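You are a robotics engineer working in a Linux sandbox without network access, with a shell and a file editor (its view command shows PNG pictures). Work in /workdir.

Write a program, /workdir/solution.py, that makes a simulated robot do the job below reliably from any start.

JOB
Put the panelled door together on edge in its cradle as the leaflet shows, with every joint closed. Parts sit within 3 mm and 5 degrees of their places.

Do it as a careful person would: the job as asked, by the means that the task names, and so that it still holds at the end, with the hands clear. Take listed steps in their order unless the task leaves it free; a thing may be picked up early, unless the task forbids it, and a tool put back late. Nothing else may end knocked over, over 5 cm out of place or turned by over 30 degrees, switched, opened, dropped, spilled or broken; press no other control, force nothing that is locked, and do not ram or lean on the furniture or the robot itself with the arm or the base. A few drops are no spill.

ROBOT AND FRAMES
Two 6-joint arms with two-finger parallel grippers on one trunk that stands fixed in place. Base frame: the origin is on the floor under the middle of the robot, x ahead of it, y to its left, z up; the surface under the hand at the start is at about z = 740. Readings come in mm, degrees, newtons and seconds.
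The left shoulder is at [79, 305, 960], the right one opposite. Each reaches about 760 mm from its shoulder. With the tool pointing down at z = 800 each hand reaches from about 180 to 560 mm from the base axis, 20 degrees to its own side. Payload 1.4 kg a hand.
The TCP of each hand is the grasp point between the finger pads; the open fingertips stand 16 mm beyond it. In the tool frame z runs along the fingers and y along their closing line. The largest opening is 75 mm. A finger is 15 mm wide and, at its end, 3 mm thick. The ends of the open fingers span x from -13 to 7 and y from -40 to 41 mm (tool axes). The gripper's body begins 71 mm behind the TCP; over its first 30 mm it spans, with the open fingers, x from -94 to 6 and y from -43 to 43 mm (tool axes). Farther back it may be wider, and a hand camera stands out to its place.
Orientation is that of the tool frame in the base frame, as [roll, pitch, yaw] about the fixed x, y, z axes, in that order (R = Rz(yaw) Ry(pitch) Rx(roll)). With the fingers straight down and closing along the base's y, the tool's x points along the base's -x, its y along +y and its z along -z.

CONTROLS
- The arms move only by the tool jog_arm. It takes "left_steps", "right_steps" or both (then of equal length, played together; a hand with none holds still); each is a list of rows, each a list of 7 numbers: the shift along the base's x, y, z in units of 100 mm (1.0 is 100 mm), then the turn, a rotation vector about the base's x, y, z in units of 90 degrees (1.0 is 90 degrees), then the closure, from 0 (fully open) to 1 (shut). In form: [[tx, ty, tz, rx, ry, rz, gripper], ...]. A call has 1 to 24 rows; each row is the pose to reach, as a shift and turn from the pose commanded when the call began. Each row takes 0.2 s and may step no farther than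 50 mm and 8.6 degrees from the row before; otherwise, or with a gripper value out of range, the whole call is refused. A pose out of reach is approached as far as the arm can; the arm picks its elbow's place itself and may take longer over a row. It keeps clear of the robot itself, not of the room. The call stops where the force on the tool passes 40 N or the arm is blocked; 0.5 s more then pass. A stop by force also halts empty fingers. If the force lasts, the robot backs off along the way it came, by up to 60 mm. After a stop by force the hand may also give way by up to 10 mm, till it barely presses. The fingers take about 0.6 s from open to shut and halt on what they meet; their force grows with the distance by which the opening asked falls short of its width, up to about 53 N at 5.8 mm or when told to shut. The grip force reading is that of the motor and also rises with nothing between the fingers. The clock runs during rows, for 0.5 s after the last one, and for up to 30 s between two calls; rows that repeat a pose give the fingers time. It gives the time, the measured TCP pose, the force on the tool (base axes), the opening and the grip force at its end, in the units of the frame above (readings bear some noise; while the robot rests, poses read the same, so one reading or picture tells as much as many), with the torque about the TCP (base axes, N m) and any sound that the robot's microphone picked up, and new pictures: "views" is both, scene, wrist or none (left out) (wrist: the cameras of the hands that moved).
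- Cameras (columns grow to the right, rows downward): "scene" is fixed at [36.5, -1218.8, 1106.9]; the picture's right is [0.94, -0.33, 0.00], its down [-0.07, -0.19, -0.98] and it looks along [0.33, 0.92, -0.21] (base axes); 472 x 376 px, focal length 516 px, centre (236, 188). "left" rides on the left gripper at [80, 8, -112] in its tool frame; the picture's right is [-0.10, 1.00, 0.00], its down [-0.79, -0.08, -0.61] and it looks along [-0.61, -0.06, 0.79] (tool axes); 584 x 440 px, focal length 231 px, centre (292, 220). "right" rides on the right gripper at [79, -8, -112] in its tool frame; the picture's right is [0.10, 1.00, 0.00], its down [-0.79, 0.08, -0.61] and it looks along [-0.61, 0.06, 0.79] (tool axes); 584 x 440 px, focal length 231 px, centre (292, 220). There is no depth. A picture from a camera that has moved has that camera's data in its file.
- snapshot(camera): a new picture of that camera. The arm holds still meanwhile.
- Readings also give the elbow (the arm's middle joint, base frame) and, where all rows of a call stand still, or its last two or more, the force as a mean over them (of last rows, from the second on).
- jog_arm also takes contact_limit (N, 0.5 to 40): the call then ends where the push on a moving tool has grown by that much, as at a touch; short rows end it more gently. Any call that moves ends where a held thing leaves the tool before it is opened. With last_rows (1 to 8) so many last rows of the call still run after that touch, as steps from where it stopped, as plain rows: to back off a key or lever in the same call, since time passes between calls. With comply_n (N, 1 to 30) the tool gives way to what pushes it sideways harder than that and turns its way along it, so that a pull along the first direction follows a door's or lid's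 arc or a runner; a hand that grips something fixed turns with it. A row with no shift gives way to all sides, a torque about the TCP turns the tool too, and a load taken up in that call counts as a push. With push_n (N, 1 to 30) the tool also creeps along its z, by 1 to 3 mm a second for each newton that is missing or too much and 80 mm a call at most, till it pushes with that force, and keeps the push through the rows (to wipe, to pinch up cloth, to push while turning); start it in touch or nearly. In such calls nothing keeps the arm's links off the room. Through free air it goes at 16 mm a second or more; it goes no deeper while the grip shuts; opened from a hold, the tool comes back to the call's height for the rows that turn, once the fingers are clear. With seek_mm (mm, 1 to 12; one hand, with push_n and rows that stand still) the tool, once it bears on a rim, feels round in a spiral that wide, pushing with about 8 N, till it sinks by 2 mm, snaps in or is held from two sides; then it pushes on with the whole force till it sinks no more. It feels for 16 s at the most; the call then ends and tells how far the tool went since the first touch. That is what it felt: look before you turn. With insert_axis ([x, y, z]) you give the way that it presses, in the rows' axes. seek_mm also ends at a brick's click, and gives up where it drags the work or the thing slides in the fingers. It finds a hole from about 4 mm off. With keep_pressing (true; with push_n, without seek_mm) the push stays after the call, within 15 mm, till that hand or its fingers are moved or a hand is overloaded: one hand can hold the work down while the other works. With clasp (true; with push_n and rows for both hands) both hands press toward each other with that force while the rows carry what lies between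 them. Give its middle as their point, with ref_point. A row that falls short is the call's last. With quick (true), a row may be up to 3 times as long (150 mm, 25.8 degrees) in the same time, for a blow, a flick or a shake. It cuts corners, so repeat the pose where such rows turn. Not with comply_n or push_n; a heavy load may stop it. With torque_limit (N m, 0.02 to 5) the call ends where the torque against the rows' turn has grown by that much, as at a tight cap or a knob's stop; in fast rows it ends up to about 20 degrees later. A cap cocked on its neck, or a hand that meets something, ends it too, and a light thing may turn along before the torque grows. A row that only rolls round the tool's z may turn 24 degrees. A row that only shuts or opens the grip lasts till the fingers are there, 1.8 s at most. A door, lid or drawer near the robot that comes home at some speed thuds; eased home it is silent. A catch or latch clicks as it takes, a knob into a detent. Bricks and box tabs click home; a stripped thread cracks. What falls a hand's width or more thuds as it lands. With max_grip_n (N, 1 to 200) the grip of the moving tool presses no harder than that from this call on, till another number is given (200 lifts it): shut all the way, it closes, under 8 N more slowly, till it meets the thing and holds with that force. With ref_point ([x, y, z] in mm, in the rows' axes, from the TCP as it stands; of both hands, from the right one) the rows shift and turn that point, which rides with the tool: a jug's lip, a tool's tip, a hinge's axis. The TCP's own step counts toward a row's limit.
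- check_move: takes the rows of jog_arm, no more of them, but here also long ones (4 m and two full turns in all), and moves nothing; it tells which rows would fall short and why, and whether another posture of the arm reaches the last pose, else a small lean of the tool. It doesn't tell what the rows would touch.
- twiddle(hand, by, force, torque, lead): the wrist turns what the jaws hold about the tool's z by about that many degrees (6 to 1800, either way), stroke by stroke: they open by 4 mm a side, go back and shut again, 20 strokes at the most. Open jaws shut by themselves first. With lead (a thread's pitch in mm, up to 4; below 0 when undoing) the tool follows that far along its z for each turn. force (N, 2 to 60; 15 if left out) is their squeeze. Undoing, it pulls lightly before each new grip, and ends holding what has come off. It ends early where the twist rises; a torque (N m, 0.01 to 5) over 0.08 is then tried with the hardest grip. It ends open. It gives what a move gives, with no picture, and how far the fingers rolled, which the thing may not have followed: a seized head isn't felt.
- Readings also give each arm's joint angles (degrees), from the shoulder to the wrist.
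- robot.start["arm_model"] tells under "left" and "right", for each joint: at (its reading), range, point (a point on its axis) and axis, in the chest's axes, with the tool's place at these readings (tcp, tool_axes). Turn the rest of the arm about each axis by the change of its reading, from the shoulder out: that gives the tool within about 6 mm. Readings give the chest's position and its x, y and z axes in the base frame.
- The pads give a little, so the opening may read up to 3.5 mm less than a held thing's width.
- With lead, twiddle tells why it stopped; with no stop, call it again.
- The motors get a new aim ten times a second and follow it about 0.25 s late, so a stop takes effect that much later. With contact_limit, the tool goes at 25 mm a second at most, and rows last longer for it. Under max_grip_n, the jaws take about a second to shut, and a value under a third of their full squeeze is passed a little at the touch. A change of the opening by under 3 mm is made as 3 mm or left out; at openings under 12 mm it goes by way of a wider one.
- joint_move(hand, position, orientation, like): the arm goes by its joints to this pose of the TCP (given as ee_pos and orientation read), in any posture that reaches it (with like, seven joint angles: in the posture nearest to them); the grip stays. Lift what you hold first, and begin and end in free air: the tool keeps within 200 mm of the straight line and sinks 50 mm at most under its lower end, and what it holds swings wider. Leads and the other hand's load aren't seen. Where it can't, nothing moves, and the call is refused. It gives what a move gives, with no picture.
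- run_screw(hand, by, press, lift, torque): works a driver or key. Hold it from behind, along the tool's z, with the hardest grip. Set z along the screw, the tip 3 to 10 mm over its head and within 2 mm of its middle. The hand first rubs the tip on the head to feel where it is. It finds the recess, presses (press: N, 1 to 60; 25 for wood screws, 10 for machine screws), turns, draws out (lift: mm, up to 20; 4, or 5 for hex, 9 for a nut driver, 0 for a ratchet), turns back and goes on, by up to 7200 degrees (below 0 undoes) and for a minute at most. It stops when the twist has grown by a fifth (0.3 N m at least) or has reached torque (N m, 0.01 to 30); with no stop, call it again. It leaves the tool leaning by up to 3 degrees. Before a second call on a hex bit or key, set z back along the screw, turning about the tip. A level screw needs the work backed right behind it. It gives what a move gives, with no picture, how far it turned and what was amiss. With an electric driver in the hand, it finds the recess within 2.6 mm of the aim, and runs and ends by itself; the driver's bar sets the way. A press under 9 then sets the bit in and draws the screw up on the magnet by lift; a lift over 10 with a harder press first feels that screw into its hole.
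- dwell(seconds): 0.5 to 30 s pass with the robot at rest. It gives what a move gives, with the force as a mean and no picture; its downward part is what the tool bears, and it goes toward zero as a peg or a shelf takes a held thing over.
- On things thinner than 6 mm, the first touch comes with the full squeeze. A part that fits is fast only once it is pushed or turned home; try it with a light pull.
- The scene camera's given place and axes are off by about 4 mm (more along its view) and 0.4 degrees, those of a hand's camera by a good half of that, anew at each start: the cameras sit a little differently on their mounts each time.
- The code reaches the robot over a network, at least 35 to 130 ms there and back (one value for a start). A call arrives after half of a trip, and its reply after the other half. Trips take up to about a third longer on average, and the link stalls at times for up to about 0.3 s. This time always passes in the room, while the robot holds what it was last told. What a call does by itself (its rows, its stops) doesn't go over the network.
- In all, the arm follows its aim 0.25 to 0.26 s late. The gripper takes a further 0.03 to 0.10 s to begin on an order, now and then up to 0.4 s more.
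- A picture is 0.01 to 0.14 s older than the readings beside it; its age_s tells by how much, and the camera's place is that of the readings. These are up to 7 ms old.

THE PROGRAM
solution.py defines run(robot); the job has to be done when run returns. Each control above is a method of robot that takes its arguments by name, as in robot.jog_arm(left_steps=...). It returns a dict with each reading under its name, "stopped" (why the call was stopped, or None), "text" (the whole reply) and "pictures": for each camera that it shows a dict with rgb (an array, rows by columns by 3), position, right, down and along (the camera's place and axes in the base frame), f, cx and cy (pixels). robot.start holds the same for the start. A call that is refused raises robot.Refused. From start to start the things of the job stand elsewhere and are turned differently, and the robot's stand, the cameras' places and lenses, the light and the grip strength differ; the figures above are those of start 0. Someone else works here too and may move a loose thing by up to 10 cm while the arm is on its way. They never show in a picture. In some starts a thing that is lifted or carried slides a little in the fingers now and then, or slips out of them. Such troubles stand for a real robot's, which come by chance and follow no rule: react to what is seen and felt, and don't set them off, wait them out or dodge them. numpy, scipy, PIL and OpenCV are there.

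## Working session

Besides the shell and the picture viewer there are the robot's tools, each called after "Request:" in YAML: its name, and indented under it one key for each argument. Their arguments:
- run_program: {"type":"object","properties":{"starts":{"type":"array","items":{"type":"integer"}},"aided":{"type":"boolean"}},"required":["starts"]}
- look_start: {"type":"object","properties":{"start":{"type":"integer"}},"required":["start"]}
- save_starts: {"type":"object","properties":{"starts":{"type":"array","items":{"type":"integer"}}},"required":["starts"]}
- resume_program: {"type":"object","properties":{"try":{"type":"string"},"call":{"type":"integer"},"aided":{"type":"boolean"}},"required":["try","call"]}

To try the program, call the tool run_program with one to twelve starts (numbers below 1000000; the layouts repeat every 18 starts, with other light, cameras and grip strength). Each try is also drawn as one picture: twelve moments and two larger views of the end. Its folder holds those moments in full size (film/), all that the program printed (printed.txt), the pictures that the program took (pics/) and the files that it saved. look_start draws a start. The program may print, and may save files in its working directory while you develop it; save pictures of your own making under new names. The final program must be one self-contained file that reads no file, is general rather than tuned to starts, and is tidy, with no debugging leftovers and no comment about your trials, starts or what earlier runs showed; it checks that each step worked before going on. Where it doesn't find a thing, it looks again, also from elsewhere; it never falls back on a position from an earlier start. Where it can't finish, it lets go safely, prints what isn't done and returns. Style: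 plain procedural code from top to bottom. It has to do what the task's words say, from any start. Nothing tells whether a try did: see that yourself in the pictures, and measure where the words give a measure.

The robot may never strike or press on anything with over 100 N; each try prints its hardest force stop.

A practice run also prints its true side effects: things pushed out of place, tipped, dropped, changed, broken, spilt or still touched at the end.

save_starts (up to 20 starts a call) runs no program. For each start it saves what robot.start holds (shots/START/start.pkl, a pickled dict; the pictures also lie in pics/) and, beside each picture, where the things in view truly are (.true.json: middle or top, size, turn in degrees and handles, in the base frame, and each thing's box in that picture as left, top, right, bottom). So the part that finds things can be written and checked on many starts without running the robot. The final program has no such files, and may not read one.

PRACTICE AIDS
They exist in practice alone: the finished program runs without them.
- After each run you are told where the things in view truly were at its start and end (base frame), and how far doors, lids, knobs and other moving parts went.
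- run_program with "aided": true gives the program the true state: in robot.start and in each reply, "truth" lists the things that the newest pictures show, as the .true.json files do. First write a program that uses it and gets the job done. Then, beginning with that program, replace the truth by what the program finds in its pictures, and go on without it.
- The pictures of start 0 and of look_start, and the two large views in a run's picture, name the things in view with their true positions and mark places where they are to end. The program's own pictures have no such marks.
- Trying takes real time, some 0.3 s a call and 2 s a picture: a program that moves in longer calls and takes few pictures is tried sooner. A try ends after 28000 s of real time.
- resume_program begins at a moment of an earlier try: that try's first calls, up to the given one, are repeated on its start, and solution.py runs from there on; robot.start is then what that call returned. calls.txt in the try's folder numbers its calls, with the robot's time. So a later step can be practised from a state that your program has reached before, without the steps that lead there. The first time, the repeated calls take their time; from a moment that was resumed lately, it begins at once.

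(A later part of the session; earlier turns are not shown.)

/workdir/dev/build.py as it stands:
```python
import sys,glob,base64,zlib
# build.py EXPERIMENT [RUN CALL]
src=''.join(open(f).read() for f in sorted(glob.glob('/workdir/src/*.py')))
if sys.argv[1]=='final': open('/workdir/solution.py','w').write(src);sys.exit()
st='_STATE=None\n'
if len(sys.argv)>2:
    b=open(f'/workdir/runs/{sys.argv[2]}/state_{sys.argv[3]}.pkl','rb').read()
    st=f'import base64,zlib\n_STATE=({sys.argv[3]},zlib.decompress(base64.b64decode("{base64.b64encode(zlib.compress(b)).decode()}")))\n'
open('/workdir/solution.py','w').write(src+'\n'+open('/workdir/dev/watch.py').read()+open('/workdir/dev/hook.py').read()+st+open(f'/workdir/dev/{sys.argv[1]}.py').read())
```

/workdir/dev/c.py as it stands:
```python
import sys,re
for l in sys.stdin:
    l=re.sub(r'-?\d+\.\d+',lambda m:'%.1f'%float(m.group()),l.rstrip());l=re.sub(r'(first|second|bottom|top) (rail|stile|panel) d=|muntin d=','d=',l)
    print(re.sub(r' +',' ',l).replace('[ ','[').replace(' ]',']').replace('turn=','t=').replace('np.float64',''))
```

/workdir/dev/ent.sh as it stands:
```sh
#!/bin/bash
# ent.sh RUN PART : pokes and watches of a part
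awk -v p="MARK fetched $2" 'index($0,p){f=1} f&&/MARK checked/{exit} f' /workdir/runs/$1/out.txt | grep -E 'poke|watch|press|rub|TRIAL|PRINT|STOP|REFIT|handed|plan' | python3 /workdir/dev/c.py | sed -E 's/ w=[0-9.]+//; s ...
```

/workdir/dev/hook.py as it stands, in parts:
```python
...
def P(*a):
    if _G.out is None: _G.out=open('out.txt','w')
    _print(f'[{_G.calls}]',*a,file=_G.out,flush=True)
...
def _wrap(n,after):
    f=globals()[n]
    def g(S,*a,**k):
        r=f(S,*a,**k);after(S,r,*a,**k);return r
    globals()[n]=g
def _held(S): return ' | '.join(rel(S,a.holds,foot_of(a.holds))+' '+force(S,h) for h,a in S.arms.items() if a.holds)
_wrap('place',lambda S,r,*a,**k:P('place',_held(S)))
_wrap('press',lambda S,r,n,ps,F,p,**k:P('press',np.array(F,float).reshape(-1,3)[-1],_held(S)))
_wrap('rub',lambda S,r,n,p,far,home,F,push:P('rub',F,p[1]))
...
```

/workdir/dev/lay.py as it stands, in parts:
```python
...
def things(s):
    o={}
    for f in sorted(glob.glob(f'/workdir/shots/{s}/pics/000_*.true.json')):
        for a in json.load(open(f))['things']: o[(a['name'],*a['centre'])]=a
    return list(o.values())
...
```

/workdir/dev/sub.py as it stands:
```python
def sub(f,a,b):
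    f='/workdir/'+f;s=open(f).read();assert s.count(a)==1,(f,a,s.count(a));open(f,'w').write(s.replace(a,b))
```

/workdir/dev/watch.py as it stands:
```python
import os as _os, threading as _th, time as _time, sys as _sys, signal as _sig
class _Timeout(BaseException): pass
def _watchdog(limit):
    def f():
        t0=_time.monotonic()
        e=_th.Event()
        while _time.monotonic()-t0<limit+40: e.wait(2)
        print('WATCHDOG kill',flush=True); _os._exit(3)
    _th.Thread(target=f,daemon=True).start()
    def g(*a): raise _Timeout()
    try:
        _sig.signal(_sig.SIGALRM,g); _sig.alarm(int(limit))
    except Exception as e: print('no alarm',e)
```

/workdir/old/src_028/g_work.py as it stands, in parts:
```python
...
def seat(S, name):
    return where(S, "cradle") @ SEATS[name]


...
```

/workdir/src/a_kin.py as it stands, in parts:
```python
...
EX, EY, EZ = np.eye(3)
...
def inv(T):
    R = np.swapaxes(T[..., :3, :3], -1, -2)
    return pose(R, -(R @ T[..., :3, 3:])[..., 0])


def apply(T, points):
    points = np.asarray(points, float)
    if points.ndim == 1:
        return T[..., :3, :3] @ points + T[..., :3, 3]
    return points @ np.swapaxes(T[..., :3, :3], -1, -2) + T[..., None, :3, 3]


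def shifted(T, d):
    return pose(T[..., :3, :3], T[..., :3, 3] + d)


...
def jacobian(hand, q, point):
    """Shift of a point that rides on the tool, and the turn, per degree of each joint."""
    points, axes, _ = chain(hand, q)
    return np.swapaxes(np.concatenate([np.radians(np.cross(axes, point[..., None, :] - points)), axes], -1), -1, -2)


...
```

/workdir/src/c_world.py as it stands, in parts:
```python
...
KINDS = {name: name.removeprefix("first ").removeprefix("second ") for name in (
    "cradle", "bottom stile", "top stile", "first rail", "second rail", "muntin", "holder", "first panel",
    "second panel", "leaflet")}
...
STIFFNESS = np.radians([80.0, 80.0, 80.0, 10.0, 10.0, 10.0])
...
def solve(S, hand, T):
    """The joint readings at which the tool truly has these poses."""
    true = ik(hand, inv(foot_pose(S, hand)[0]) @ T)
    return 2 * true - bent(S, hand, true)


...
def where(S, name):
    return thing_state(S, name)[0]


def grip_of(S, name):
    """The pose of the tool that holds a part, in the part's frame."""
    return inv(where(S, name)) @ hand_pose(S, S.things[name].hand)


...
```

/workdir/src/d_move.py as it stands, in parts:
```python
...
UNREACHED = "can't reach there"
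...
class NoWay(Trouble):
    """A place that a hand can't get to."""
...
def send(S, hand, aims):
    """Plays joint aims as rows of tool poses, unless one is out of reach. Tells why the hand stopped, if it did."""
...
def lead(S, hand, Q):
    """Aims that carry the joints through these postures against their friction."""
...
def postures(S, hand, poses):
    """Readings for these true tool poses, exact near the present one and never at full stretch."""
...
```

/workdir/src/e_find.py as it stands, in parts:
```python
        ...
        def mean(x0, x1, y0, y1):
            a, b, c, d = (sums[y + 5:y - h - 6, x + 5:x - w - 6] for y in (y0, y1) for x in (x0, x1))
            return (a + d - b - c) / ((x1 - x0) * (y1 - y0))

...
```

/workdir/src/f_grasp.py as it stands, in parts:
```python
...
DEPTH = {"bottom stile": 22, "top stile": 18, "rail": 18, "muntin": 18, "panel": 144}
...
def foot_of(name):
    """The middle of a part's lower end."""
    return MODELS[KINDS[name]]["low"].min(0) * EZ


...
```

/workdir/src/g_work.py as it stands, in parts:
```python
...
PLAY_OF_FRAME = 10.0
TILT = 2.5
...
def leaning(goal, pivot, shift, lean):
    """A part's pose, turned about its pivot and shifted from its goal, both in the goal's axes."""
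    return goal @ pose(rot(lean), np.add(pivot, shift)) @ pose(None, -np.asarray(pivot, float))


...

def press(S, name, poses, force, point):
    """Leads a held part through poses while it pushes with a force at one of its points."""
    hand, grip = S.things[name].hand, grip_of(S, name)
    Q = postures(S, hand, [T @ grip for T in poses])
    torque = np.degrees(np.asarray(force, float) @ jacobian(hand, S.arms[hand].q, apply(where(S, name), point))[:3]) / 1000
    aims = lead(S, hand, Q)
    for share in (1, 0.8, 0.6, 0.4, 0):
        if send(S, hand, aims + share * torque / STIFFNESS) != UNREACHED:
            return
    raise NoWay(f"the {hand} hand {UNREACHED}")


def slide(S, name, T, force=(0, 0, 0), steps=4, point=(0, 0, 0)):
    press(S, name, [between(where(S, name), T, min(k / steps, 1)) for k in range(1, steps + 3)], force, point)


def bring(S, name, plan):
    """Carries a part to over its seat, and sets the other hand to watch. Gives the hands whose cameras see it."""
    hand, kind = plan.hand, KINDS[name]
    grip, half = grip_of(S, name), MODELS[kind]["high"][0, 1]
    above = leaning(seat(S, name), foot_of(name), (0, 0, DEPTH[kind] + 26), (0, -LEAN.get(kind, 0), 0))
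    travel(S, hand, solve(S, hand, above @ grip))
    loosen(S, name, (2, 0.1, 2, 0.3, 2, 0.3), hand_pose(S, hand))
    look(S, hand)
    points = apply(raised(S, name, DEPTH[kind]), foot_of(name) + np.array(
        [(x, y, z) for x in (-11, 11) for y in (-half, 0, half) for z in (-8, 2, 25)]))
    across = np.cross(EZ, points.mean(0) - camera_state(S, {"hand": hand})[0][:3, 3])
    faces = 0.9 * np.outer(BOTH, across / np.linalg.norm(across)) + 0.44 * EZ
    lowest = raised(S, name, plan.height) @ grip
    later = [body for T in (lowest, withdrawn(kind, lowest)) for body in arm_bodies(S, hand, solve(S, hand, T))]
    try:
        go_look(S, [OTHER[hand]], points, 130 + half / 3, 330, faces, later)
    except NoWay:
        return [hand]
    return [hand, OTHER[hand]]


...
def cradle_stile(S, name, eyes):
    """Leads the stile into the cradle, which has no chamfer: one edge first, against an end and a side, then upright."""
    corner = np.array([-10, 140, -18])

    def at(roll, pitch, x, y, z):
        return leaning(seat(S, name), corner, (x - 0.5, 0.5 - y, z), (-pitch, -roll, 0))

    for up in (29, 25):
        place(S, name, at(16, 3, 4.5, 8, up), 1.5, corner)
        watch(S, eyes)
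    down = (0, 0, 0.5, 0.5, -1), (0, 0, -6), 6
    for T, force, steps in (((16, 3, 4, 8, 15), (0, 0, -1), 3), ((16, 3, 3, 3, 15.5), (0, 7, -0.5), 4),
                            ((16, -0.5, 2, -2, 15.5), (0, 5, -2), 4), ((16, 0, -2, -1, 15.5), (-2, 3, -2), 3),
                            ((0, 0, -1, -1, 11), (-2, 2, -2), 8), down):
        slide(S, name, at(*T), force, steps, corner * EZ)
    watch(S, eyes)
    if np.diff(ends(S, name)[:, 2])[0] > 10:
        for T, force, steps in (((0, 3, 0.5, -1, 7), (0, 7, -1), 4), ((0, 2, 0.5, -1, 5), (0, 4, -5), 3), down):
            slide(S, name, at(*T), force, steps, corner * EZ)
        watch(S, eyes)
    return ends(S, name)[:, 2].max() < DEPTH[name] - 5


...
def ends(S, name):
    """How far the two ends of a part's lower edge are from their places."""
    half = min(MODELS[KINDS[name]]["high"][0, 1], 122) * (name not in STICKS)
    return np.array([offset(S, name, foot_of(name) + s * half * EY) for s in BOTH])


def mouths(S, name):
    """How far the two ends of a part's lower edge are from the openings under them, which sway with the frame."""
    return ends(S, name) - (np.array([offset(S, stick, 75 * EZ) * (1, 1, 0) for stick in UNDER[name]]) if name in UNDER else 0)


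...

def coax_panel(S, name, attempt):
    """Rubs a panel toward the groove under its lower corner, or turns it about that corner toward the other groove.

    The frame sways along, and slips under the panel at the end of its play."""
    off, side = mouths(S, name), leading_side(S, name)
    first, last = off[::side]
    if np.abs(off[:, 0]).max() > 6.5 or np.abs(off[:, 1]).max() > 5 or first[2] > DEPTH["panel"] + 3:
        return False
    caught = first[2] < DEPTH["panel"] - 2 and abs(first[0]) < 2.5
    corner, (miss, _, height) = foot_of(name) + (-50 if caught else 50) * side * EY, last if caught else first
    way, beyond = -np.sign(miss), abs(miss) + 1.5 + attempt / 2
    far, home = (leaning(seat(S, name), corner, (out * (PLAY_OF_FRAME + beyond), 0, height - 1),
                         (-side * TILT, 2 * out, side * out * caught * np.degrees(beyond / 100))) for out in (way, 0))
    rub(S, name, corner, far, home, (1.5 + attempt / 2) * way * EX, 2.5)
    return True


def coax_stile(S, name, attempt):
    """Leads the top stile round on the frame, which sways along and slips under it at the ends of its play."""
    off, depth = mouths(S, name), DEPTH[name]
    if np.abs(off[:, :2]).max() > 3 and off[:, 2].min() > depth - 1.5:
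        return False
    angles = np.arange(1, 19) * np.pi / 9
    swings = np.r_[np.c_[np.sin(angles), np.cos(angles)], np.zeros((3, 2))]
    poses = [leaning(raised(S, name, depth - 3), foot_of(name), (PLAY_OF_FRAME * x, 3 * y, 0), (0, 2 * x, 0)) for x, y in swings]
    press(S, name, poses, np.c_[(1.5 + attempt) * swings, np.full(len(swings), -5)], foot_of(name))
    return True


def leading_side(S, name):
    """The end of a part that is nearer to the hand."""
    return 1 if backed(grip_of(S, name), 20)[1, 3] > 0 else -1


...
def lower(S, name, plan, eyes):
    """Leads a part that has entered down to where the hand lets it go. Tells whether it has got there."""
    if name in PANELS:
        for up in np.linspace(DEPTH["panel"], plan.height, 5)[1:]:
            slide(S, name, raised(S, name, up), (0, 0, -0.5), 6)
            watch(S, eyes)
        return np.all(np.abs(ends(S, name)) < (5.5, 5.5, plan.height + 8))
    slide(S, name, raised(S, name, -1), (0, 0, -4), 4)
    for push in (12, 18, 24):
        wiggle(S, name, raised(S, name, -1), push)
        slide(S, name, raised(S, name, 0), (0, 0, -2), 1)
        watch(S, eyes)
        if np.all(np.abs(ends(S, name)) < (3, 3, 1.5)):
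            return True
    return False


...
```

```bash
cd /workdir; cat dev/stats.py; cat > /tmp/e.py <<'EOF'
exec(open('dev/sub.py').read())
f='src/g_work.py'
sub(f,'''def press(S, name, poses, force, point):
    """Leads a held part through poses while it pushes with a force at one of its points."""
    hand, grip = S.things[name].hand, grip_of(S, name)
    Q = postures(S, hand, [T @ grip for T in poses])
    torque = np.degrees(np.asarray(force, float) @ jacobian(hand, S.arms[hand].q, apply(where(S, name), point))[:3]) / 1000
    aims = lead(S, hand, Q)
    for share in (1, 0.8, 0.6, 0.4, 0):
        if send(S, hand, aims + share * torque / STIFFNESS) != UNREACHED:
            return
    raise NoWay(f"the {hand} hand {UNREACHED}")
''','''def springs(S, name, point):
    """How far each joint gives per N at a point of a held part, and how far the point gives."""
    hand = S.things[name].hand
    J = jacobian(hand, S.arms[hand].q, apply(where(S, name), point))[:3]
    give = np.degrees(J) / 1000 / STIFFNESS
    return give, give @ J.T


def press(S, name, poses, force, point):
    """Leads a held part through poses while it pushes with a force at one of its points."""
    hand, grip = S.things[name].hand, grip_of(S, name)
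    aims = lead(S, hand, postures(S, hand, [T @ grip for T in poses]))
    for share in (1, 0.8, 0.6, 0.4, 0):
        if send(S, hand, aims + share * np.asarray(force, float) @ springs(S, name, point)[0]) != UNREACHED:
            return
    raise NoWay(f"the {hand} hand {UNREACHED}")
''')
sub(f,'''def bring(S, name, plan):
''','''def creep(S, name, goal, push, point, floor=-np.inf):
    """Leads a part over its mates in short steps, pushing down at a point, and aside as hard as it takes.

    It ends where the point is over its goal or is held back, or where the part has sunk to the floor."""
    force = -push * EZ
    for k in range(12):
        now = apply(where(S, name), point)
        miss = (apply(goal, point) - now)[:2]
        if ends(S, name)[:, 2].max() < floor or np.linalg.norm(force[:2]) > push + 4 or (k and np.linalg.norm(miss) < 1.5):
            return
        target = now + np.r_[miss / max(np.linalg.norm(miss) / 4, 1), -1.5]
        press(S, name, [shifted(goal, target - apply(goal, point))] * 2, force, point)
        behind = (target - apply(where(S, name), point))[:2]
        force[:2] += 0.7 * np.linalg.solve(springs(S, name, point)[1][:2, :2], behind)


def bring(S, name, plan):
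''')
s=open(f).read()
a=s.index('def coax_panel');b=s.index('def leading_side')
s=s[:a]+'''def coax_panel(S, name, attempt):
    """Sweeps a panel to and fro till first its lower corner, then the other one drops into its groove.

    The frame sways along, and slips under the panel at the ends of its play."""
    off, side, foot = mouths(S, name), leading_side(S, name), foot_of(name)
    miss, _, height = off[::side][0]
    if (abs(miss) > 4.5 and height > DEPTH["panel"] - 2) or np.abs(off[:, :2]).max() > 9 or height > DEPTH["panel"] + 10:
        return False
    for out in -np.sign(miss) * np.array([0, 1, -1, 1, 0]):
        goal = leaning(seat(S, name), foot, out * (PLAY_OF_FRAME + 4 + 1.5 * attempt) * EX, (-side * TILT, 2.5 * out, 1.5 * side * out))
        creep(S, name, goal, 2.5, foot, (DEPTH["panel"] - 3) * abs(out))
    return True


def coax_stile(S, name, attempt):
    """Sweeps the top stile across the frame till the tenons ride in its groove, and along till they find their mortises."""
    off, foot = mouths(S, name), foot_of(name)
    if np.abs(off[:, :2]).max() > 3.5 and off[:, 2].min() > DEPTH[name] - 1.5:
        return False
    for x, y in -np.sign(off.mean(0)[:2]) * np.array([(0, 0), (1, 0), (-1, 0), (0, 1), (0, -1), (0, 0)]):
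        goal = leaning(seat(S, name), foot, (x * (PLAY_OF_FRAME + 2 + attempt), y * (6 + attempt / 2), 0), (0, 2.5 * x, 0))
        high_end = np.clip(-12 * np.diff(ends(S, name)[:, 2]), -80, 80) * EY
        creep(S, name, goal, 5, foot + high_end, (DEPTH[name] - 4) * abs(x + y))
    return True


'''+s[b:]
open(f,'w').write(s)
sub(f,'''        if np.all(np.abs(ends(S, name)) < (3, 3, 1.5)):''','''        if np.all(np.abs(ends(S, name)) < (7, 5, 1.5 + (push > 20))):''')
sub(f,'''    down = (0, 0, 0.5, 0.5, -1), (0, 0, -6), 6
    for T, force, steps in (((16, 3, 4, 8, 15), (0, 0, -1), 3), ((16, 3, 3, 3, 15.5), (0, 7, -0.5), 4),
                            ((16, -0.5, 2, -2, 15.5), (0, 5, -2), 4), ((16, 0, -2, -1, 15.5), (-2, 3, -2), 3),
                            ((0, 0, -1, -1, 11), (-2, 2, -2), 8), down):
''','''    slide(S, name, at(16, 3, 4, 8, 15), -EZ, 3, corner * EZ)
    for y in (8, -7):
        creep(S, name, at(16, 3, 3.5, y, 15), 1.5, corner * EZ)
    down = (0, 0, 0.5, 0.5, -1), (0, 0, -6), 6
    for T, force, steps in (((16, -0.5, 2, -2, 15.5), (0, 5, -2), 4), ((16, 0, -2, -1, 15.5), (-2, 3, -2), 3),
                            ((0, 0, -1, -1, 11), (-2, 2, -2), 8), down):
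''')
sub('dev/hook.py','''_wrap('press',lambda S,r,n,ps,F,p,**k:P('press',np.array(F,float).reshape(-1,3)[-1],_held(S)))''',
'''_creep0=creep
def creep(S,name,goal,push,point,*a):
    _G.cr=[];_creep0(S,name,goal,push,point,*a);c=_G.cr;_G.cr=None
    if c: P('creep to %.0f,%.0f:'%tuple((inv(seat(S,name))@goal@np.r_[foot_of(name),1])[:2]),' '.join(c))
def _pr(S,r,n,ps,F,p,**k):
    if getattr(_G,'cr',None) is None: P('press',np.array(F,float).reshape(-1,3)[-1],_held(S))
    else: e=ends(S,n);_G.cr.append('[%.0f,%.0f>%.0f,%.0f|%.0f,%.0f]'%(*F[:2],*e.mean(0)[:2],*(e[:,2]-DEPTH[KINDS[n]])))
_wrap('press',_pr)''')
EOF
python3 /tmp/e.py; python3 dev/build.py ex11; timeout 550 python3 dev/mock2.py 4 | tail -3
```

```text
# stats.py GLOB : per part, sequence of pokes (P), rocks/wiggles (r), plunge beside (!), | = trouble
import sys,glob,re
for d in sorted(p for g in sys.argv[1:] for p in glob.glob('/workdir/runs/'+g)):
    cur=None;o={};end='?';prev=''
    for l in open(d+'/out.txt'):
        m=re.search(r'MARK fetched (.*?) t=',l)
        if m: cur=m.group(1);o.setdefault(cur,'')
        if 'MARK handed' in l and cur: o[cur]+='h'
        if 'PRINT Trying' in l: o[cur]=o.get(cur,'')+'|'
        if 'PRINT The door' in l: end='OK'
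        if 'PRINT Not in' in l: end='FAIL'
        if 'MARK end' in l: end+=' '+l.split('t=')[1].split('.')[0]+'s'
        if cur is None: continue
        if '] poke' in l: o[cur]+='P'
        if '] rub' in l: o[cur]+='s'
        if '] TRIAL' in l: o[cur]+='/' if 'True' in l else 'X'
        m=re.search(r'press \[\s*(\S+)\s+(\S+)\s+(\S+)\s*\]',l)
        if m and float(m.group(3)) in(-3.5,-5) and 'bottom' not in cur: o[cur]+='r'
        if m and float(m.group(3)) in(-12,-18,-24): o[cur]+='w'
    print(d.split('/')[-1],'L%-2d'%(int(d.split('start')[1])%18),end,' '.join(f"{(k or 'srv')[:1]+(k or 'srv').split()[-1][:1]}:{v}" for k,v in o.items()))
The door is together.
```

```bash
cd /workdir; cat >> dev/hook.py <<'EOF'
for _n in ('coax_panel','coax_stile'): _wrap(_n,lambda S,r,*a:r and P('coaxed'))
_wrap('enter',lambda S,r,n,*a:P('TRIAL',n,r))
EOF
sed -i "s/        if '\] rub' in l: o\[cur\]+='s'/        if '] rub' in l: o[cur]+='s'\n        if '] coaxed' in l: o[cur]+='c'/" dev/stats.py
sed -i "s/grep -E 'poke|watch|press|rub|TRIAL/grep -E 'creep|poke|watch|press|rub|TRIAL/; s/cut -c1-200/cut -c1-260/" dev/ent.sh
python3 dev/build.py ex11
```

```text
(no output)
```

Request:
run_program:
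  starts: [108,109,110,111,112,113,114,115,116,117,118,119]

```text
start 108: the program ran to its end; ended at 764 s after 701 calls; force stops 0; side effects: none; picture: runs/037_start108/film.png
truly, at the start (base frame, mm): ash stile middle [597.0, 9.0, 758.0], turned -73.0 degrees; ash stile middle [494.0, 339.0, 758.0], turned 25.0 degrees; ash rail middle [347.0, -213.0, 750.0], turned -106.0 degrees; ash rail middle [339.0, -420.0, 750.0], turned -97.0 degrees; ash muntin middle [338.0, -339.0, 750.0], turned -79.0 degrees; walnut panel middle [544.0, -334.0, 823.0], turned -123.0 degrees; walnut panel middle [588.0, -363.0, 823.0], turned -123.0 degrees; model drawer middle [326.0, 595.0, 760.0], turned -87.0 degrees; panel holder middle [566.0, -348.0, 752.0], turned -123.0 degrees; model drawer middle [439.0, 595.0, 760.0], turned -90.0 degrees; striped model door middle [331.0, 725.0, 793.0], turned -90.0 degrees; model drawer middle [552.0, 595.0, 760.0], turned -93.0 degrees; striped model door middle [369.0, 725.0, 793.0], turned -90.0 degrees; narrow model backboard middle [411.0, 725.0, 793.0], turned -90.0 degrees; narrow model backboard middle [449.0, 725.0, 793.0], turned -90.0 degrees; back holder middle [430.0, 725.0, 753.0], turned -90.0 degrees
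truly, at the end (base frame, mm): ash stile middle [470.0, -30.0, 770.0], turned -90.0 degrees; ash stile middle [470.0, -30.0, 944.0], turned -90.0 degrees; ash rail middle [470.0, 92.0, 857.0], turned -90.0 degrees; ash rail middle [470.0, -152.0, 857.0], turned 90.0 degrees; ash muntin middle [470.0, -30.0, 857.0], turned -90.0 degrees; walnut panel middle [470.0, 30.0, 856.0], turned -90.0 degrees; walnut panel middle [470.0, -90.0, 856.0], turned -90.0 degrees; model drawer middle [326.0, 595.0, 760.0], turned -87.0 degrees; striped model door middle [331.0, 725.0, 793.0], turned -90.0 degrees; model drawer middle [439.0, 595.0, 760.0], turned -90.0 degrees; striped model door middle [369.0, 725.0, 793.0], turned -90.0 degrees; narrow model backboard middle [411.0, 725.0, 793.0], turned -90.0 degrees; narrow model backboard middle [449.0, 725.0, 793.0], turned -90.0 degrees; back holder middle [430.0, 725.0, 753.0], turned -90.0 degrees; wide model backboard middle [487.0, 725.0, 793.0], turned -90.0 degrees; model drawer middle [552.0, 595.0, 760.0], turned -93.0 degrees
The door is together.

start 109: the program ran to its end; ended at 1054 s after 1085 calls; force stops 0; side effects: none; picture: runs/037_start109/film.png
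truly, at the start (base frame, mm): ash stile middle [258.0, 57.0, 758.0], turned -84.0 degrees; ash stile middle [418.0, 417.0, 758.0], turned 17.0 degrees; ash rail middle [294.0, -136.0, 750.0], turned -90.0 degrees; ash rail middle [334.0, -365.0, 750.0], turned -79.0 degrees; ash muntin middle [263.0, -231.0, 750.0], turned -115.0 degrees; walnut panel middle [447.0, -241.0, 823.0], turned -67.0 degrees; walnut panel middle [495.0, -221.0, 823.0], turned -67.0 degrees; panel holder middle [471.0, -231.0, 752.0], turned -67.0 degrees; model drawer middle [339.0, 695.0, 760.0], turned -90.0 degrees; model drawer middle [226.0, 695.0, 760.0], turned -87.0 degrees; model drawer middle [452.0, 695.0, 760.0], turned -93.0 degrees
truly, at the end (base frame, mm): ash stile middle [370.0, 70.0, 770.0], turned -90.0 degrees; ash stile middle [370.0, 70.0, 944.0], turned -90.0 degrees; ash rail middle [370.0, 192.0, 857.0], turned -90.0 degrees; ash rail middle [370.0, -53.0, 857.0], turned 90.0 degrees; ash muntin middle [370.0, 70.0, 857.0], turned -90.0 degrees; walnut panel middle [370.0, 130.0, 856.0], turned 90.0 degrees; walnut panel middle [370.0, 9.0, 856.0], turned 90.0 degrees; model drawer middle [339.0, 695.0, 760.0], turned -90.0 degrees; model drawer middle [452.0, 695.0, 760.0], turned -93.0 degrees; panel holder middle [471.0, -231.0, 752.0], turned -67.0 degrees
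The door is together.

start 110: the program ran to its end; ended at 410 s after 412 calls; force stops 0; side effects: none; picture: runs/037_start110/film.png
truly, at the start (base frame, mm): ash stile middle [341.0, 245.0, 758.0], turned -127.0 degrees; ash stile middle [406.0, 425.0, 758.0], turned 3.0 degrees; ash rail middle [366.0, -121.0, 750.0], turned -99.0 degrees; ash rail middle [354.0, -349.0, 750.0], turned -91.0 degrees; ash muntin middle [393.0, -265.0, 750.0], turned -85.0 degrees; walnut panel middle [539.0, -269.0, 823.0], turned -107.0 degrees; walnut panel middle [589.0, -284.0, 823.0], turned -107.0 degrees
truly, at the end (base frame, mm): ash stile middle [470.0, 70.0, 770.0], turned 90.0 degrees; ash stile middle [406.0, 425.0, 758.0], turned 3.0 degrees; ash rail middle [470.0, 192.0, 857.0], turned -89.0 degrees; ash rail middle [405.0, -310.0, 750.0], turned -75.0 degrees; ash muntin middle [393.0, -265.0, 750.0], turned -85.0 degrees; walnut panel middle [539.0, -269.0, 823.0], turned -107.0 degrees; walnut panel middle [589.0, -284.0, 823.0], turned -107.0 degrees; model drawer middle [326.0, 695.0, 760.0], turned -87.0 degrees; model drawer middle [439.0, 695.0, 760.0], turned -90.0 degrees; striped model door middle [331.0, 825.0, 793.0], turned -90.0 degrees; striped model door middle [369.0, 825.0, 793.0], turned -90.0 degrees; narrow model backboard middle [411.0, 825.0, 793.0], turned -90.0 degrees
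Trying again: the second rail has slipped out of the right hand.
Trying again: no hand can bring the second rail to its place.
Trying again: no hand can bring the second rail to its place.
Trying again: no hand can bring the second rail to its place.
Trying again: no hand can bring the second rail to its place.
Trying again: no hand can bring the second rail to its place.
Trying again: no hand can bring the second rail to its place.
Trying again: no hand can bring the second rail to its place.
Not in place: second rail, muntin, first panel, second panel, top stile.

start 111: the program ran to its end; ended at 2228 s after 3087 calls; force stops 0; side effects: door stile b is still touched; picture: runs/037_start111/film.png
truly, at the start (base frame, mm): ash stile middle [549.0, 30.0, 758.0], turned -91.0 degrees; ash stile middle [560.0, 311.0, 758.0], turned -13.0 degrees; ash rail middle [432.0, -258.0, 750.0], turned -105.0 degrees; ash rail middle [431.0, -454.0, 750.0], turned -72.0 degrees; ash muntin middle [433.0, -369.0, 750.0], turned -92.0 degrees; walnut panel middle [633.0, -328.0, 823.0], turned -122.0 degrees; walnut panel middle [677.0, -356.0, 823.0], turned -122.0 degrees; panel holder middle [655.0, -342.0, 752.0], turned -122.0 degrees
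truly, at the end (base frame, mm): ash stile middle [470.0, -30.0, 770.0], turned -90.0 degrees; ash stile middle [475.0, -33.0, 962.0], turned -88.0 degrees; ash rail middle [470.0, 94.0, 857.0], turned -90.0 degrees; ash rail middle [470.0, -153.0, 857.0], turned 90.0 degrees; ash muntin middle [470.0, -30.0, 857.0], turned -90.0 degrees; walnut panel middle [470.0, 29.0, 856.0], turned 90.0 degrees; walnut panel middle [470.0, -91.0, 856.0], turned -90.0 degrees; leaflet middle [714.0, -1.0, 873.0], turned -90.0 degrees; panel holder middle [652.0, -340.0, 752.0], turned -123.0 degrees
Trying again: the first panel doesn't go in.
Trying again: the first panel doesn't go in.
EXC _Timeout()

start 112: the program ran to its end; ended at 870 s after 847 calls; force stops 0; side effects: none; picture: runs/037_start112/film.png
truly, at the start (base frame, mm): ash stile middle [388.0, 395.0, 758.0], turned -7.0 degrees; ash stile middle [391.0, 483.0, 758.0], turned 8.0 degrees; ash rail middle [302.0, -63.0, 750.0], turned -94.0 degrees; ash rail middle [348.0, -222.0, 750.0], turned -75.0 degrees; ash muntin middle [360.0, -124.0, 750.0], turned -93.0 degrees; walnut panel middle [516.0, -107.0, 823.0], turned -118.0 degrees; walnut panel middle [561.0, -132.0, 823.0], turned -118.0 degrees; leaflet middle [682.0, 313.0, 873.0], turned -99.0 degrees
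truly, at the end (base frame, mm): ash stile middle [420.0, 170.0, 770.0], turned -90.0 degrees; ash stile middle [420.0, 170.0, 944.0], turned 90.0 degrees; ash rail middle [420.0, 48.0, 857.0], turned 90.0 degrees; ash rail middle [420.0, 292.0, 857.0], turned -90.0 degrees; ash muntin middle [420.0, 170.0, 857.0], turned 90.0 degrees; walnut panel middle [420.0, 230.0, 856.0], turned -90.0 degrees; walnut panel middle [420.0, 109.0, 856.0], turned -90.0 degrees; model drawer middle [276.0, 795.0, 760.0], turned -87.0 degrees
The door is together.

start 113: the program ran to its end; ended at 1084 s after 1235 calls; force stops 0; side effects: none; picture: runs/037_start113/film.png
truly, at the start (base frame, mm): ash stile middle [615.0, 158.0, 758.0], turned 104.0 degrees; ash stile middle [523.0, 385.0, 758.0], turned -5.0 degrees; ash rail middle [355.0, -47.0, 750.0], turned -85.0 degrees; ash rail middle [494.0, -253.0, 750.0], turned -69.0 degrees; ash muntin middle [384.0, -168.0, 750.0], turned -90.0 degrees; walnut panel middle [556.0, -97.0, 823.0], turned -98.0 degrees; walnut panel middle [607.0, -104.0, 823.0], turned -98.0 degrees; model drawer middle [326.0, 795.0, 760.0], turned -87.0 degrees
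truly, at the end (base frame, mm): ash stile middle [470.0, 170.0, 770.0], turned 90.0 degrees; ash stile middle [470.0, 170.0, 944.0], turned -90.0 degrees; ash rail middle [470.0, 292.0, 857.0], turned -90.0 degrees; ash rail middle [470.0, 48.0, 857.0], turned 90.0 degrees; ash muntin middle [470.0, 170.0, 857.0], turned 90.0 degrees; walnut panel middle [470.0, 229.0, 856.0], turned -90.0 degrees; walnut panel middle [470.0, 109.0, 856.0], turned -90.0 degrees; model drawer middle [326.0, 795.0, 760.0], turned -87.0 degrees
Trying again: the muntin has slipped out of the right hand.
The door is together.

start 114: the program ran to its end; ended at 1355 s after 1082 calls; force stops 0; side effects: none; picture: runs/037_start114/film.png
truly, at the start (base frame, mm): ash stile middle [596.0, 226.0, 758.0], turned 116.0 degrees; ash stile middle [488.0, 479.0, 758.0], turned -11.0 degrees; ash rail middle [337.0, -86.0, 750.0], turned -96.0 degrees; ash rail middle [415.0, -301.0, 750.0], turned -62.0 degrees; ash muntin middle [402.0, -163.0, 750.0], turned -101.0 degrees; walnut panel middle [558.0, -101.0, 823.0], turned -94.0 degrees; walnut panel middle [610.0, -105.0, 823.0], turned -94.0 degrees; panel holder middle [584.0, -103.0, 752.0], turned -94.0 degrees; model drawer middle [326.0, 745.0, 760.0], turned -87.0 degrees; model drawer middle [439.0, 745.0, 760.0], turned -90.0 degrees; striped model door middle [331.0, 875.0, 793.0], turned -90.0 degrees
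truly, at the end (base frame, mm): ash stile middle [537.0, 197.0, 758.0], turned 100.0 degrees; ash stile middle [488.0, 479.0, 758.0], turned -11.0 degrees; ash rail middle [337.0, -86.0, 750.0], turned -96.0 degrees; ash rail middle [325.0, -289.0, 750.0], turned -62.0 degrees; ash muntin middle [402.0, -163.0, 750.0], turned -101.0 degrees; walnut panel middle [558.0, -101.0, 823.0], turned -94.0 degrees; walnut panel middle [610.0, -105.0, 823.0], turned -94.0 degrees; model drawer middle [439.0, 745.0, 760.0], turned -90.0 degrees
Trying again: the bottom stile has slipped out of the left hand.
Trying again: I can't find the bottom stile.
Trying again: I can't find the bottom stile.
Trying again: I can't find the bottom stile.
Trying again: I can't find the bottom stile.
Trying again: I can't find the bottom stile.
Trying again: I can't find the bottom stile.
Trying again: I can't find the bottom stile.
Not in place: bottom stile, first rail, second rail, muntin, first panel, second panel, top stile.

start 115: the program ran to its end; ended at 1047 s after 1028 calls; force stops 0; side effects: none; picture: runs/037_start115/film.png
truly, at the start (base frame, mm): ash stile middle [457.0, 434.0, 758.0], turned -175.0 degrees; ash stile middle [495.0, 536.0, 758.0], turned -12.0 degrees; ash rail middle [455.0, -59.0, 750.0], turned -75.0 degrees; ash rail middle [485.0, -271.0, 750.0], turned -117.0 degrees; ash muntin middle [440.0, -170.0, 750.0], turned -87.0 degrees; walnut panel middle [614.0, -130.0, 823.0], turned -63.0 degrees; walnut panel middle [661.0, -107.0, 823.0], turned -63.0 degrees
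truly, at the end (base frame, mm): ash stile middle [520.0, 170.0, 770.0], turned 90.0 degrees; ash stile middle [520.0, 170.0, 944.0], turned -90.0 degrees; ash rail middle [520.0, 292.0, 857.0], turned -90.0 degrees; ash rail middle [520.0, 47.0, 857.0], turned 90.0 degrees; ash muntin middle [520.0, 170.0, 857.0], turned -90.0 degrees; walnut panel middle [520.0, 230.0, 856.0], turned -90.0 degrees; walnut panel middle [520.0, 109.0, 856.0], turned -90.0 degrees; model drawer middle [376.0, 795.0, 760.0], turned -87.0 degrees
Trying again: something is in the way of the left hand.
The door is together.

start 116: the program ran to its end; ended at 1474 s after 1463 calls; force stops 0; side effects: none; picture: runs/037_start116/film.png
truly, at the start (base frame, mm): ash stile middle [388.0, 136.0, 758.0], turned 104.0 degrees; ash stile middle [541.0, 555.0, 758.0], turned 0.0 degrees; ash rail middle [503.0, -47.0, 750.0], turned -94.0 degrees; ash rail middle [437.0, -207.0, 750.0], turned -78.0 degrees; ash muntin middle [405.0, -114.0, 750.0], turned -93.0 degrees; walnut panel middle [593.0, -164.0, 823.0], turned -116.0 degrees; walnut panel middle [640.0, -187.0, 823.0], turned -116.0 degrees
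truly, at the end (base frame, mm): ash stile middle [520.0, 170.0, 770.0], turned 90.0 degrees; ash stile middle [541.0, 555.0, 758.0], turned 0.0 degrees; ash rail middle [520.0, 292.0, 857.0], turned -90.0 degrees; ash rail middle [520.0, 48.0, 857.0], turned 90.0 degrees; ash muntin middle [520.0, 170.0, 857.0], turned -90.0 degrees; walnut panel middle [520.0, 229.0, 856.0], turned -90.0 degrees; walnut panel middle [637.0, -185.0, 823.0], turned -116.0 degrees; model drawer middle [376.0, 795.0, 760.0], turned -87.0 degrees
Trying again: the second panel has slipped out of the right hand.
Trying again: I can't find the second panel.
Trying again: I can't find the second panel.
Trying again: I can't find the second panel.
Trying again: I can't find the second panel.
Trying again: I can't find the second panel.
Trying again: I can't find the second panel.
Trying again: I can't find the second panel.
Not in place: second panel, top stile.

start 117: the program ran to its end; ended at 928 s after 1024 calls; force stops 0; side effects: none; picture: runs/037_start117/film.png
truly, at the start (base frame, mm): ash stile middle [432.0, 204.0, 758.0], turned 169.0 degrees; ash stile middle [373.0, 329.0, 758.0], turned -7.0 degrees; ash rail middle [327.0, -223.0, 750.0], turned -105.0 degrees; ash rail middle [317.0, -402.0, 750.0], turned -98.0 degrees; ash muntin middle [349.0, -307.0, 750.0], turned -89.0 degrees; walnut panel middle [513.0, -285.0, 823.0], turned -94.0 degrees; walnut panel middle [565.0, -288.0, 823.0], turned -94.0 degrees; model drawer middle [276.0, 595.0, 760.0], turned -87.0 degrees; panel holder middle [539.0, -287.0, 752.0], turned -94.0 degrees; model drawer middle [389.0, 595.0, 760.0], turned -90.0 degrees; model drawer middle [502.0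, 595.0, 760.0], turned -93.0 degrees; striped model door middle [281.0, 725.0, 793.0], turned -90.0 degrees; striped model door middle [319.0, 725.0, 793.0], turned -90.0 degrees; narrow model backboard middle [361.0, 725.0, 793.0], turned -90.0 degrees; narrow model backboard middle [399.0, 725.0, 793.0], turned -90.0 degrees; wide model backboard middle [437.0, 725.0, 793.0], turned -90.0 degrees
truly, at the end (base frame, mm): ash stile middle [420.0, -30.0, 770.0], turned 90.0 degrees; ash stile middle [420.0, -30.0, 944.0], turned -90.0 degrees; ash rail middle [420.0, 92.0, 857.0], turned -90.0 degrees; ash rail middle [420.0, -152.0, 857.0], turned 90.0 degrees; ash muntin middle [420.0, -30.0, 857.0], turned 90.0 degrees; walnut panel middle [420.0, -90.0, 856.0], turned -90.0 degrees; model drawer middle [276.0, 595.0, 760.0], turned -87.0 degrees; striped model door middle [281.0, 725.0, 793.0], turned -90.0 degrees; striped model door middle [319.0, 725.0, 793.0], turned -90.0 degrees; back holder middle [380.0, 725.0, 753.0], turned -90.0 degrees; panel holder middle [539.0, -287.0, 752.0], turned -94.0 degrees
The door is together.

start 118: the program ran to its end; ended at 1061 s after 949 calls; force stops 0; side effects: none; picture: runs/037_start118/film.png
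truly, at the start (base frame, mm): ash stile middle [332.0, 76.0, 758.0], turned 92.0 degrees; ash stile middle [414.0, 348.0, 758.0], turned 9.0 degrees; ash rail middle [426.0, -193.0, 750.0], turned -125.0 degrees; ash rail middle [444.0, -406.0, 750.0], turned -74.0 degrees; ash muntin middle [365.0, -300.0, 750.0], turned -88.0 degrees; walnut panel middle [560.0, -246.0, 823.0], turned -84.0 degrees; walnut panel middle [611.0, -241.0, 823.0], turned -84.0 degrees; panel holder middle [586.0, -243.0, 752.0], turned -84.0 degrees
truly, at the end (base frame, mm): ash stile middle [470.0, 20.0, 770.0], turned 90.0 degrees; ash stile middle [470.0, 20.0, 944.0], turned -90.0 degrees; ash rail middle [470.0, 142.0, 857.0], turned -90.0 degrees; ash rail middle [470.0, -102.0, 857.0], turned 90.0 degrees; ash muntin middle [470.0, 20.0, 857.0], turned -90.0 degrees; walnut panel middle [470.0, 80.0, 856.0], turned -90.0 degrees; walnut panel middle [470.0, -40.0, 856.0], turned 90.0 degrees
Trying again: the bottom stile has slipped out of the left hand.
Trying again: the second rail has slipped out of the right hand.
Trying again: something is in the way of the left hand.
The door is together.

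start 119: the program ran to its end; ended at 1321 s after 1153 calls; force stops 0; side effects: none; picture: runs/037_start119/film.png
truly, at the start (base frame, mm): ash stile middle [391.0, 85.0, 758.0], turned -122.0 degrees; ash stile middle [496.0, 291.0, 758.0], turned -6.0 degrees; ash rail middle [404.0, -217.0, 750.0], turned -122.0 degrees; ash rail middle [474.0, -474.0, 750.0], turned -83.0 degrees; ash muntin middle [436.0, -362.0, 750.0], turned -72.0 degrees; walnut panel middle [606.0, -362.0, 823.0], turned -84.0 degrees; walnut panel middle [658.0, -357.0, 823.0], turned -84.0 degrees; model drawer middle [376.0, 595.0, 760.0], turned -87.0 degrees; model drawer middle [489.0, 595.0, 760.0], turned -90.0 degrees; striped model door middle [381.0, 725.0, 793.0], turned -90.0 degrees; striped model door middle [419.0, 725.0, 793.0], turned -90.0 degrees; narrow model backboard middle [461.0, 725.0, 793.0], turned -90.0 degrees; narrow model backboard middle [499.0, 725.0, 793.0], turned -90.0 degrees; back holder middle [480.0, 725.0, 753.0], turned -90.0 degrees
truly, at the end (base frame, mm): ash stile middle [520.0, -29.0, 770.0], turned -90.0 degrees; ash stile middle [496.0, 291.0, 758.0], turned -6.0 degrees; ash rail middle [520.0, 93.0, 857.0], turned -90.0 degrees; ash rail middle [520.0, -151.0, 857.0], turned 90.0 degrees; ash muntin middle [474.0, -37.0, 781.0], turned -65.0 degrees; walnut panel middle [606.0, -362.0, 823.0], turned -84.0 degrees; walnut panel middle [658.0, -357.0, 823.0], turned -84.0 degrees; model drawer middle [376.0, 595.0, 760.0], turned -87.0 degrees; striped model door middle [381.0, 725.0, 793.0], turned -90.0 degrees; striped model door middle [419.0, 725.0, 793.0], turned -90.0 degrees; model drawer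 middle [489.0, 595.0, 760.0], turned -90.0 degrees; narrow model backboard middle [461.0, 725.0, 793.0], turned -90.0 degrees; narrow model backboard middle [499.0, 725.0, 793.0], turned -90.0 degrees; back holder middle [480.0, 725.0, 753.0], turned -90.0 degrees; wide model backboard middle [537.0, 725.0, 793.0], turned -90.0 degrees
Trying again: the bottom stile has slipped out of the right hand.
Trying again: the muntin has slipped out of the right hand.
Trying again: I can't find the muntin.
Trying again: I can't find the muntin.
Trying again: I can't find the muntin.
Trying again: I can't find the muntin.
Trying again: I can't find the muntin.
Trying again: I can't find the muntin.
Not in place: muntin, first panel, second panel, top stile.
```

```bash
cd /workdir; python3 dev/stats.py '037*'; for s in 110 113 114 116 118 119; do echo == $s; grep -v -E '\] look' runs/037_start$s/out.txt | grep -B4 -A1 'has slipped' | cut -c1-170; done
```

```text
037_start108 L0  OK 763s bs:w fr:Ps/w sr:hPPs/w mm:Ps/w fp:P/ sp:Pc/ ts:Pc/w
037_start109 L1  OK 1054s bs:w fr:Pss/w sr:hPssPs/w mm:Ps/w fp:PccccPPPcc/ sp:Pcc/ ts:Pc/w
037_start110 L2  FAIL 410s bs:w fr:Ps/w sr:||||||||
037_start111 L3  ? 2226s bs:w fr:Ps/w sr:hPs/w mm:Ps/w fp:Pc/Pc/PcPcPPPcPPX|hPccPcc/Pcc/Pcc/|Pc/ sp:Pc/ ts:PccccPcccPccccPcccP
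037_start112 L4  OK 870s bs:w fr:hP/w sr:hPs/w mm:Ps/w fp:Pc/ sp:Pc/ ts:Pcc/w
037_start113 L5  OK 1083s bs:w fr:hP/w sr:hPs/w mm:|hPs/w fp:hPccccPc/ sp:Pcc/ ts:PPPc/w
037_start114 L6  FAIL 1354s bs:||||||||
037_start115 L7  OK 1046s bs:w fr:hPs/w sr:hPss/w mm:Ps/w| fp:hPcc/ sp:hPcc/ ts:Pc/w
037_start116 L8  FAIL 1473s bs:w fr:hP/w sr:hPs/w mm:Ps/w fp:hhPcPcc/||||||||
037_start117 L9  OK 927s bs:w fr:Ps/w sr:hPs/w mm:hPs/w fp:Pc/ sp:Pc/ ts:PPcccc/w
037_start118 L10 OK 1061s bs:|w fr:hPss/w sr:|hPssP/w mm:PssPs/w| fp:Pcc/ sp:Pc/ ts:Pc/w
037_start119 L11 FAIL 1320s bs:|w fr:Ps/w sr:hPs/w mm:|||||||
== 110
[165] plan second rail rl c5.5 p-0,25 dir2/60 h0
[172] hold second rail right True F=0 -1 4 w=35.6
[174] MARK fetched second rail t=295.3 cpu=22 real=236 checks=114
[175] STOPPED stopped in row 8 (right hand): the held thing left the tool; the commanded pose is now the measured one
[175] MARK PRINT Trying again: the second rail has slipped out of the right hand.
[175] TRACE notice_drop:715 < send:734 < move:758 < move:2026 < travel:779 < hand_over:1544 < run:1937
== 113
[182] plan muntin r c2.8 p0,25 dir0/95 h0
[190] hold muntin right True F=-2 0 3 w=31.5
[192] MARK fetched muntin t=361.3 cpu=28 real=282 checks=119
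[193] STOPPED stopped in row 7 (right hand): the held thing left the tool; the commanded pose is now the measured one
[193] MARK PRINT Trying again: the muntin has slipped out of the right hand.
[193] TRACE notice_drop:715 < send:734 < move:758 < move:2026 < travel:779 < bring:1629 < put_in:1838 < run:1939
== 114
[111] plan bottom stile l c1.5 p0,10 dir-89/25 h0
[123] hold bottom stile left True F=2 0 1 w=19.8
[125] MARK fetched bottom stile t=258.0 cpu=23 real=165 checks=74
[126] STOPPED stopped in row 6 (left hand): the held thing left the tool; the commanded pose is now the measured one
[126] MARK PRINT Trying again: the bottom stile has slipped out of the left hand.
[126] TRACE notice_drop:715 < send:734 < move:758 < move:2026 < travel:779 < bring:1629 < put_in:1838 < run:1939
== 116
[453] MARK sorted t=801.0 cpu=68 real=601 checks=300
[453] plan second panel r c3.1 p0,66 dir90/90 h36
[464] hold second panel right True F=-7 -0 3 w=5.4
[465] STOPPED stopped in row 8 (right hand): the held thing left the tool; the commanded pose is now the measured one
[465] MARK PRINT Trying again: the second panel has slipped out of the right hand.
[465] TRACE notice_drop:715 < send:734 < move:758 < move:2026 < free_panel:1494 < fetch:1535 < run:1935
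== 118
[27] plan bottom stile l c1.2 p0,10 dir-86/15 h0
[36] hold bottom stile left True F=0 1 4 w=19.8
[38] MARK fetched bottom stile t=78.6 cpu=7 real=49 checks=22
[39] STOPPED stopped in row 5 (left hand): the held thing left the tool; the commanded pose is now the measured one
[39] MARK PRINT Trying again: the bottom stile has slipped out of the left hand.
[39] TRACE notice_drop:715 < send:734 < move:758 < move:2026 < travel:779 < bring:1629 < put_in:1838 < run:1939
--
[170] plan second rail rl c6.0 p-0,25 dir3/55 h0
[177] hold second rail right True F=2 0 4 w=35.5
[179] MARK fetched second rail t=349.6 cpu=28 real=252 checks=111
[180] STOPPED stopped in row 5 (right hand): the held thing left the tool; the commanded pose is now the measured one
[180] MARK PRINT Trying again: the second rail has slipped out of the right hand.
[180] TRACE notice_drop:715 < send:734 < move:758 < move:2026 < travel:779 < hand_over:1544 < run:1937
== 119
[27] plan bottom stile r c2.1 p0,10 dir90/30 h0
[36] hold bottom stile right True F=-4 -6 2 w=19.7
[38] MARK fetched bottom stile t=72.1 cpu=9 real=55 checks=22
[39] STOPPED stopped in row 5 (right hand): the held thing left the tool; the commanded pose is now the measured one
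[39] MARK PRINT Trying again: the bottom stile has slipped out of the right hand.
[39] TRACE notice_drop:715 < send:734 < move:758 < move:2026 < travel:779 < bring:1629 < put_in:1838 < run:1939
--
[207] MARK sorted t=370.8 cpu=32 real=295 checks=129
[207] plan muntin r c4.1 p0,11 dir-0/90 h0
[215] hold muntin right True F=-1 -0 3 w=31.5
[217] MARK fetched muntin t=385.8 cpu=34 real=305 checks=134
[219] MARK PRINT Trying again: the muntin has slipped out of the right hand.
[219] TRACE notice_drop:715 < send:734 < move:758 < move:2026 < travel:779 < bring:1629 < put_in:1838 < run:1939
```

```bash
cd /workdir; grep -c . /dev/null; grep -l 'slipped' runs/*/printed.txt | tr '\n' ' '; echo; cat runs/037_start114/calls.txt | sed -n '28,50p' | cut -c1-200
```

```text
0
runs/032_start45/printed.txt runs/032_start47/printed.txt runs/036_start60/printed.txt runs/037_start110/printed.txt runs/037_start113/printed.txt runs/037_start114/printed.txt runs/037_start116/printed.txt runs/037_start118/printed.txt runs/037_start119/printed.txt 
28 34.1 s check_move
29 36.8 s jog_arm
30 36.9 s snapshot
31 37.3 s check_move
32 40.8 s jog_arm
33 41.5 s check_move
34 44.9 s jog_arm
35 45.1 s snapshot
36 46.2 s check_move
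37 51.2 s jog_arm
38 51.4 s snapshot
39 52.4 s check_move
40 55.1 s jog_arm
41 55.3 s snapshot
42 56.3 s check_move
43 59.5 s jog_arm
44 59.6 s snapshot
45 60.6 s check_move
46 63.7 s jog_arm
47 63.8 s snapshot
48 64.7 s check_move
49 67.2 s jog_arm
50 67.3 s snapshot
```

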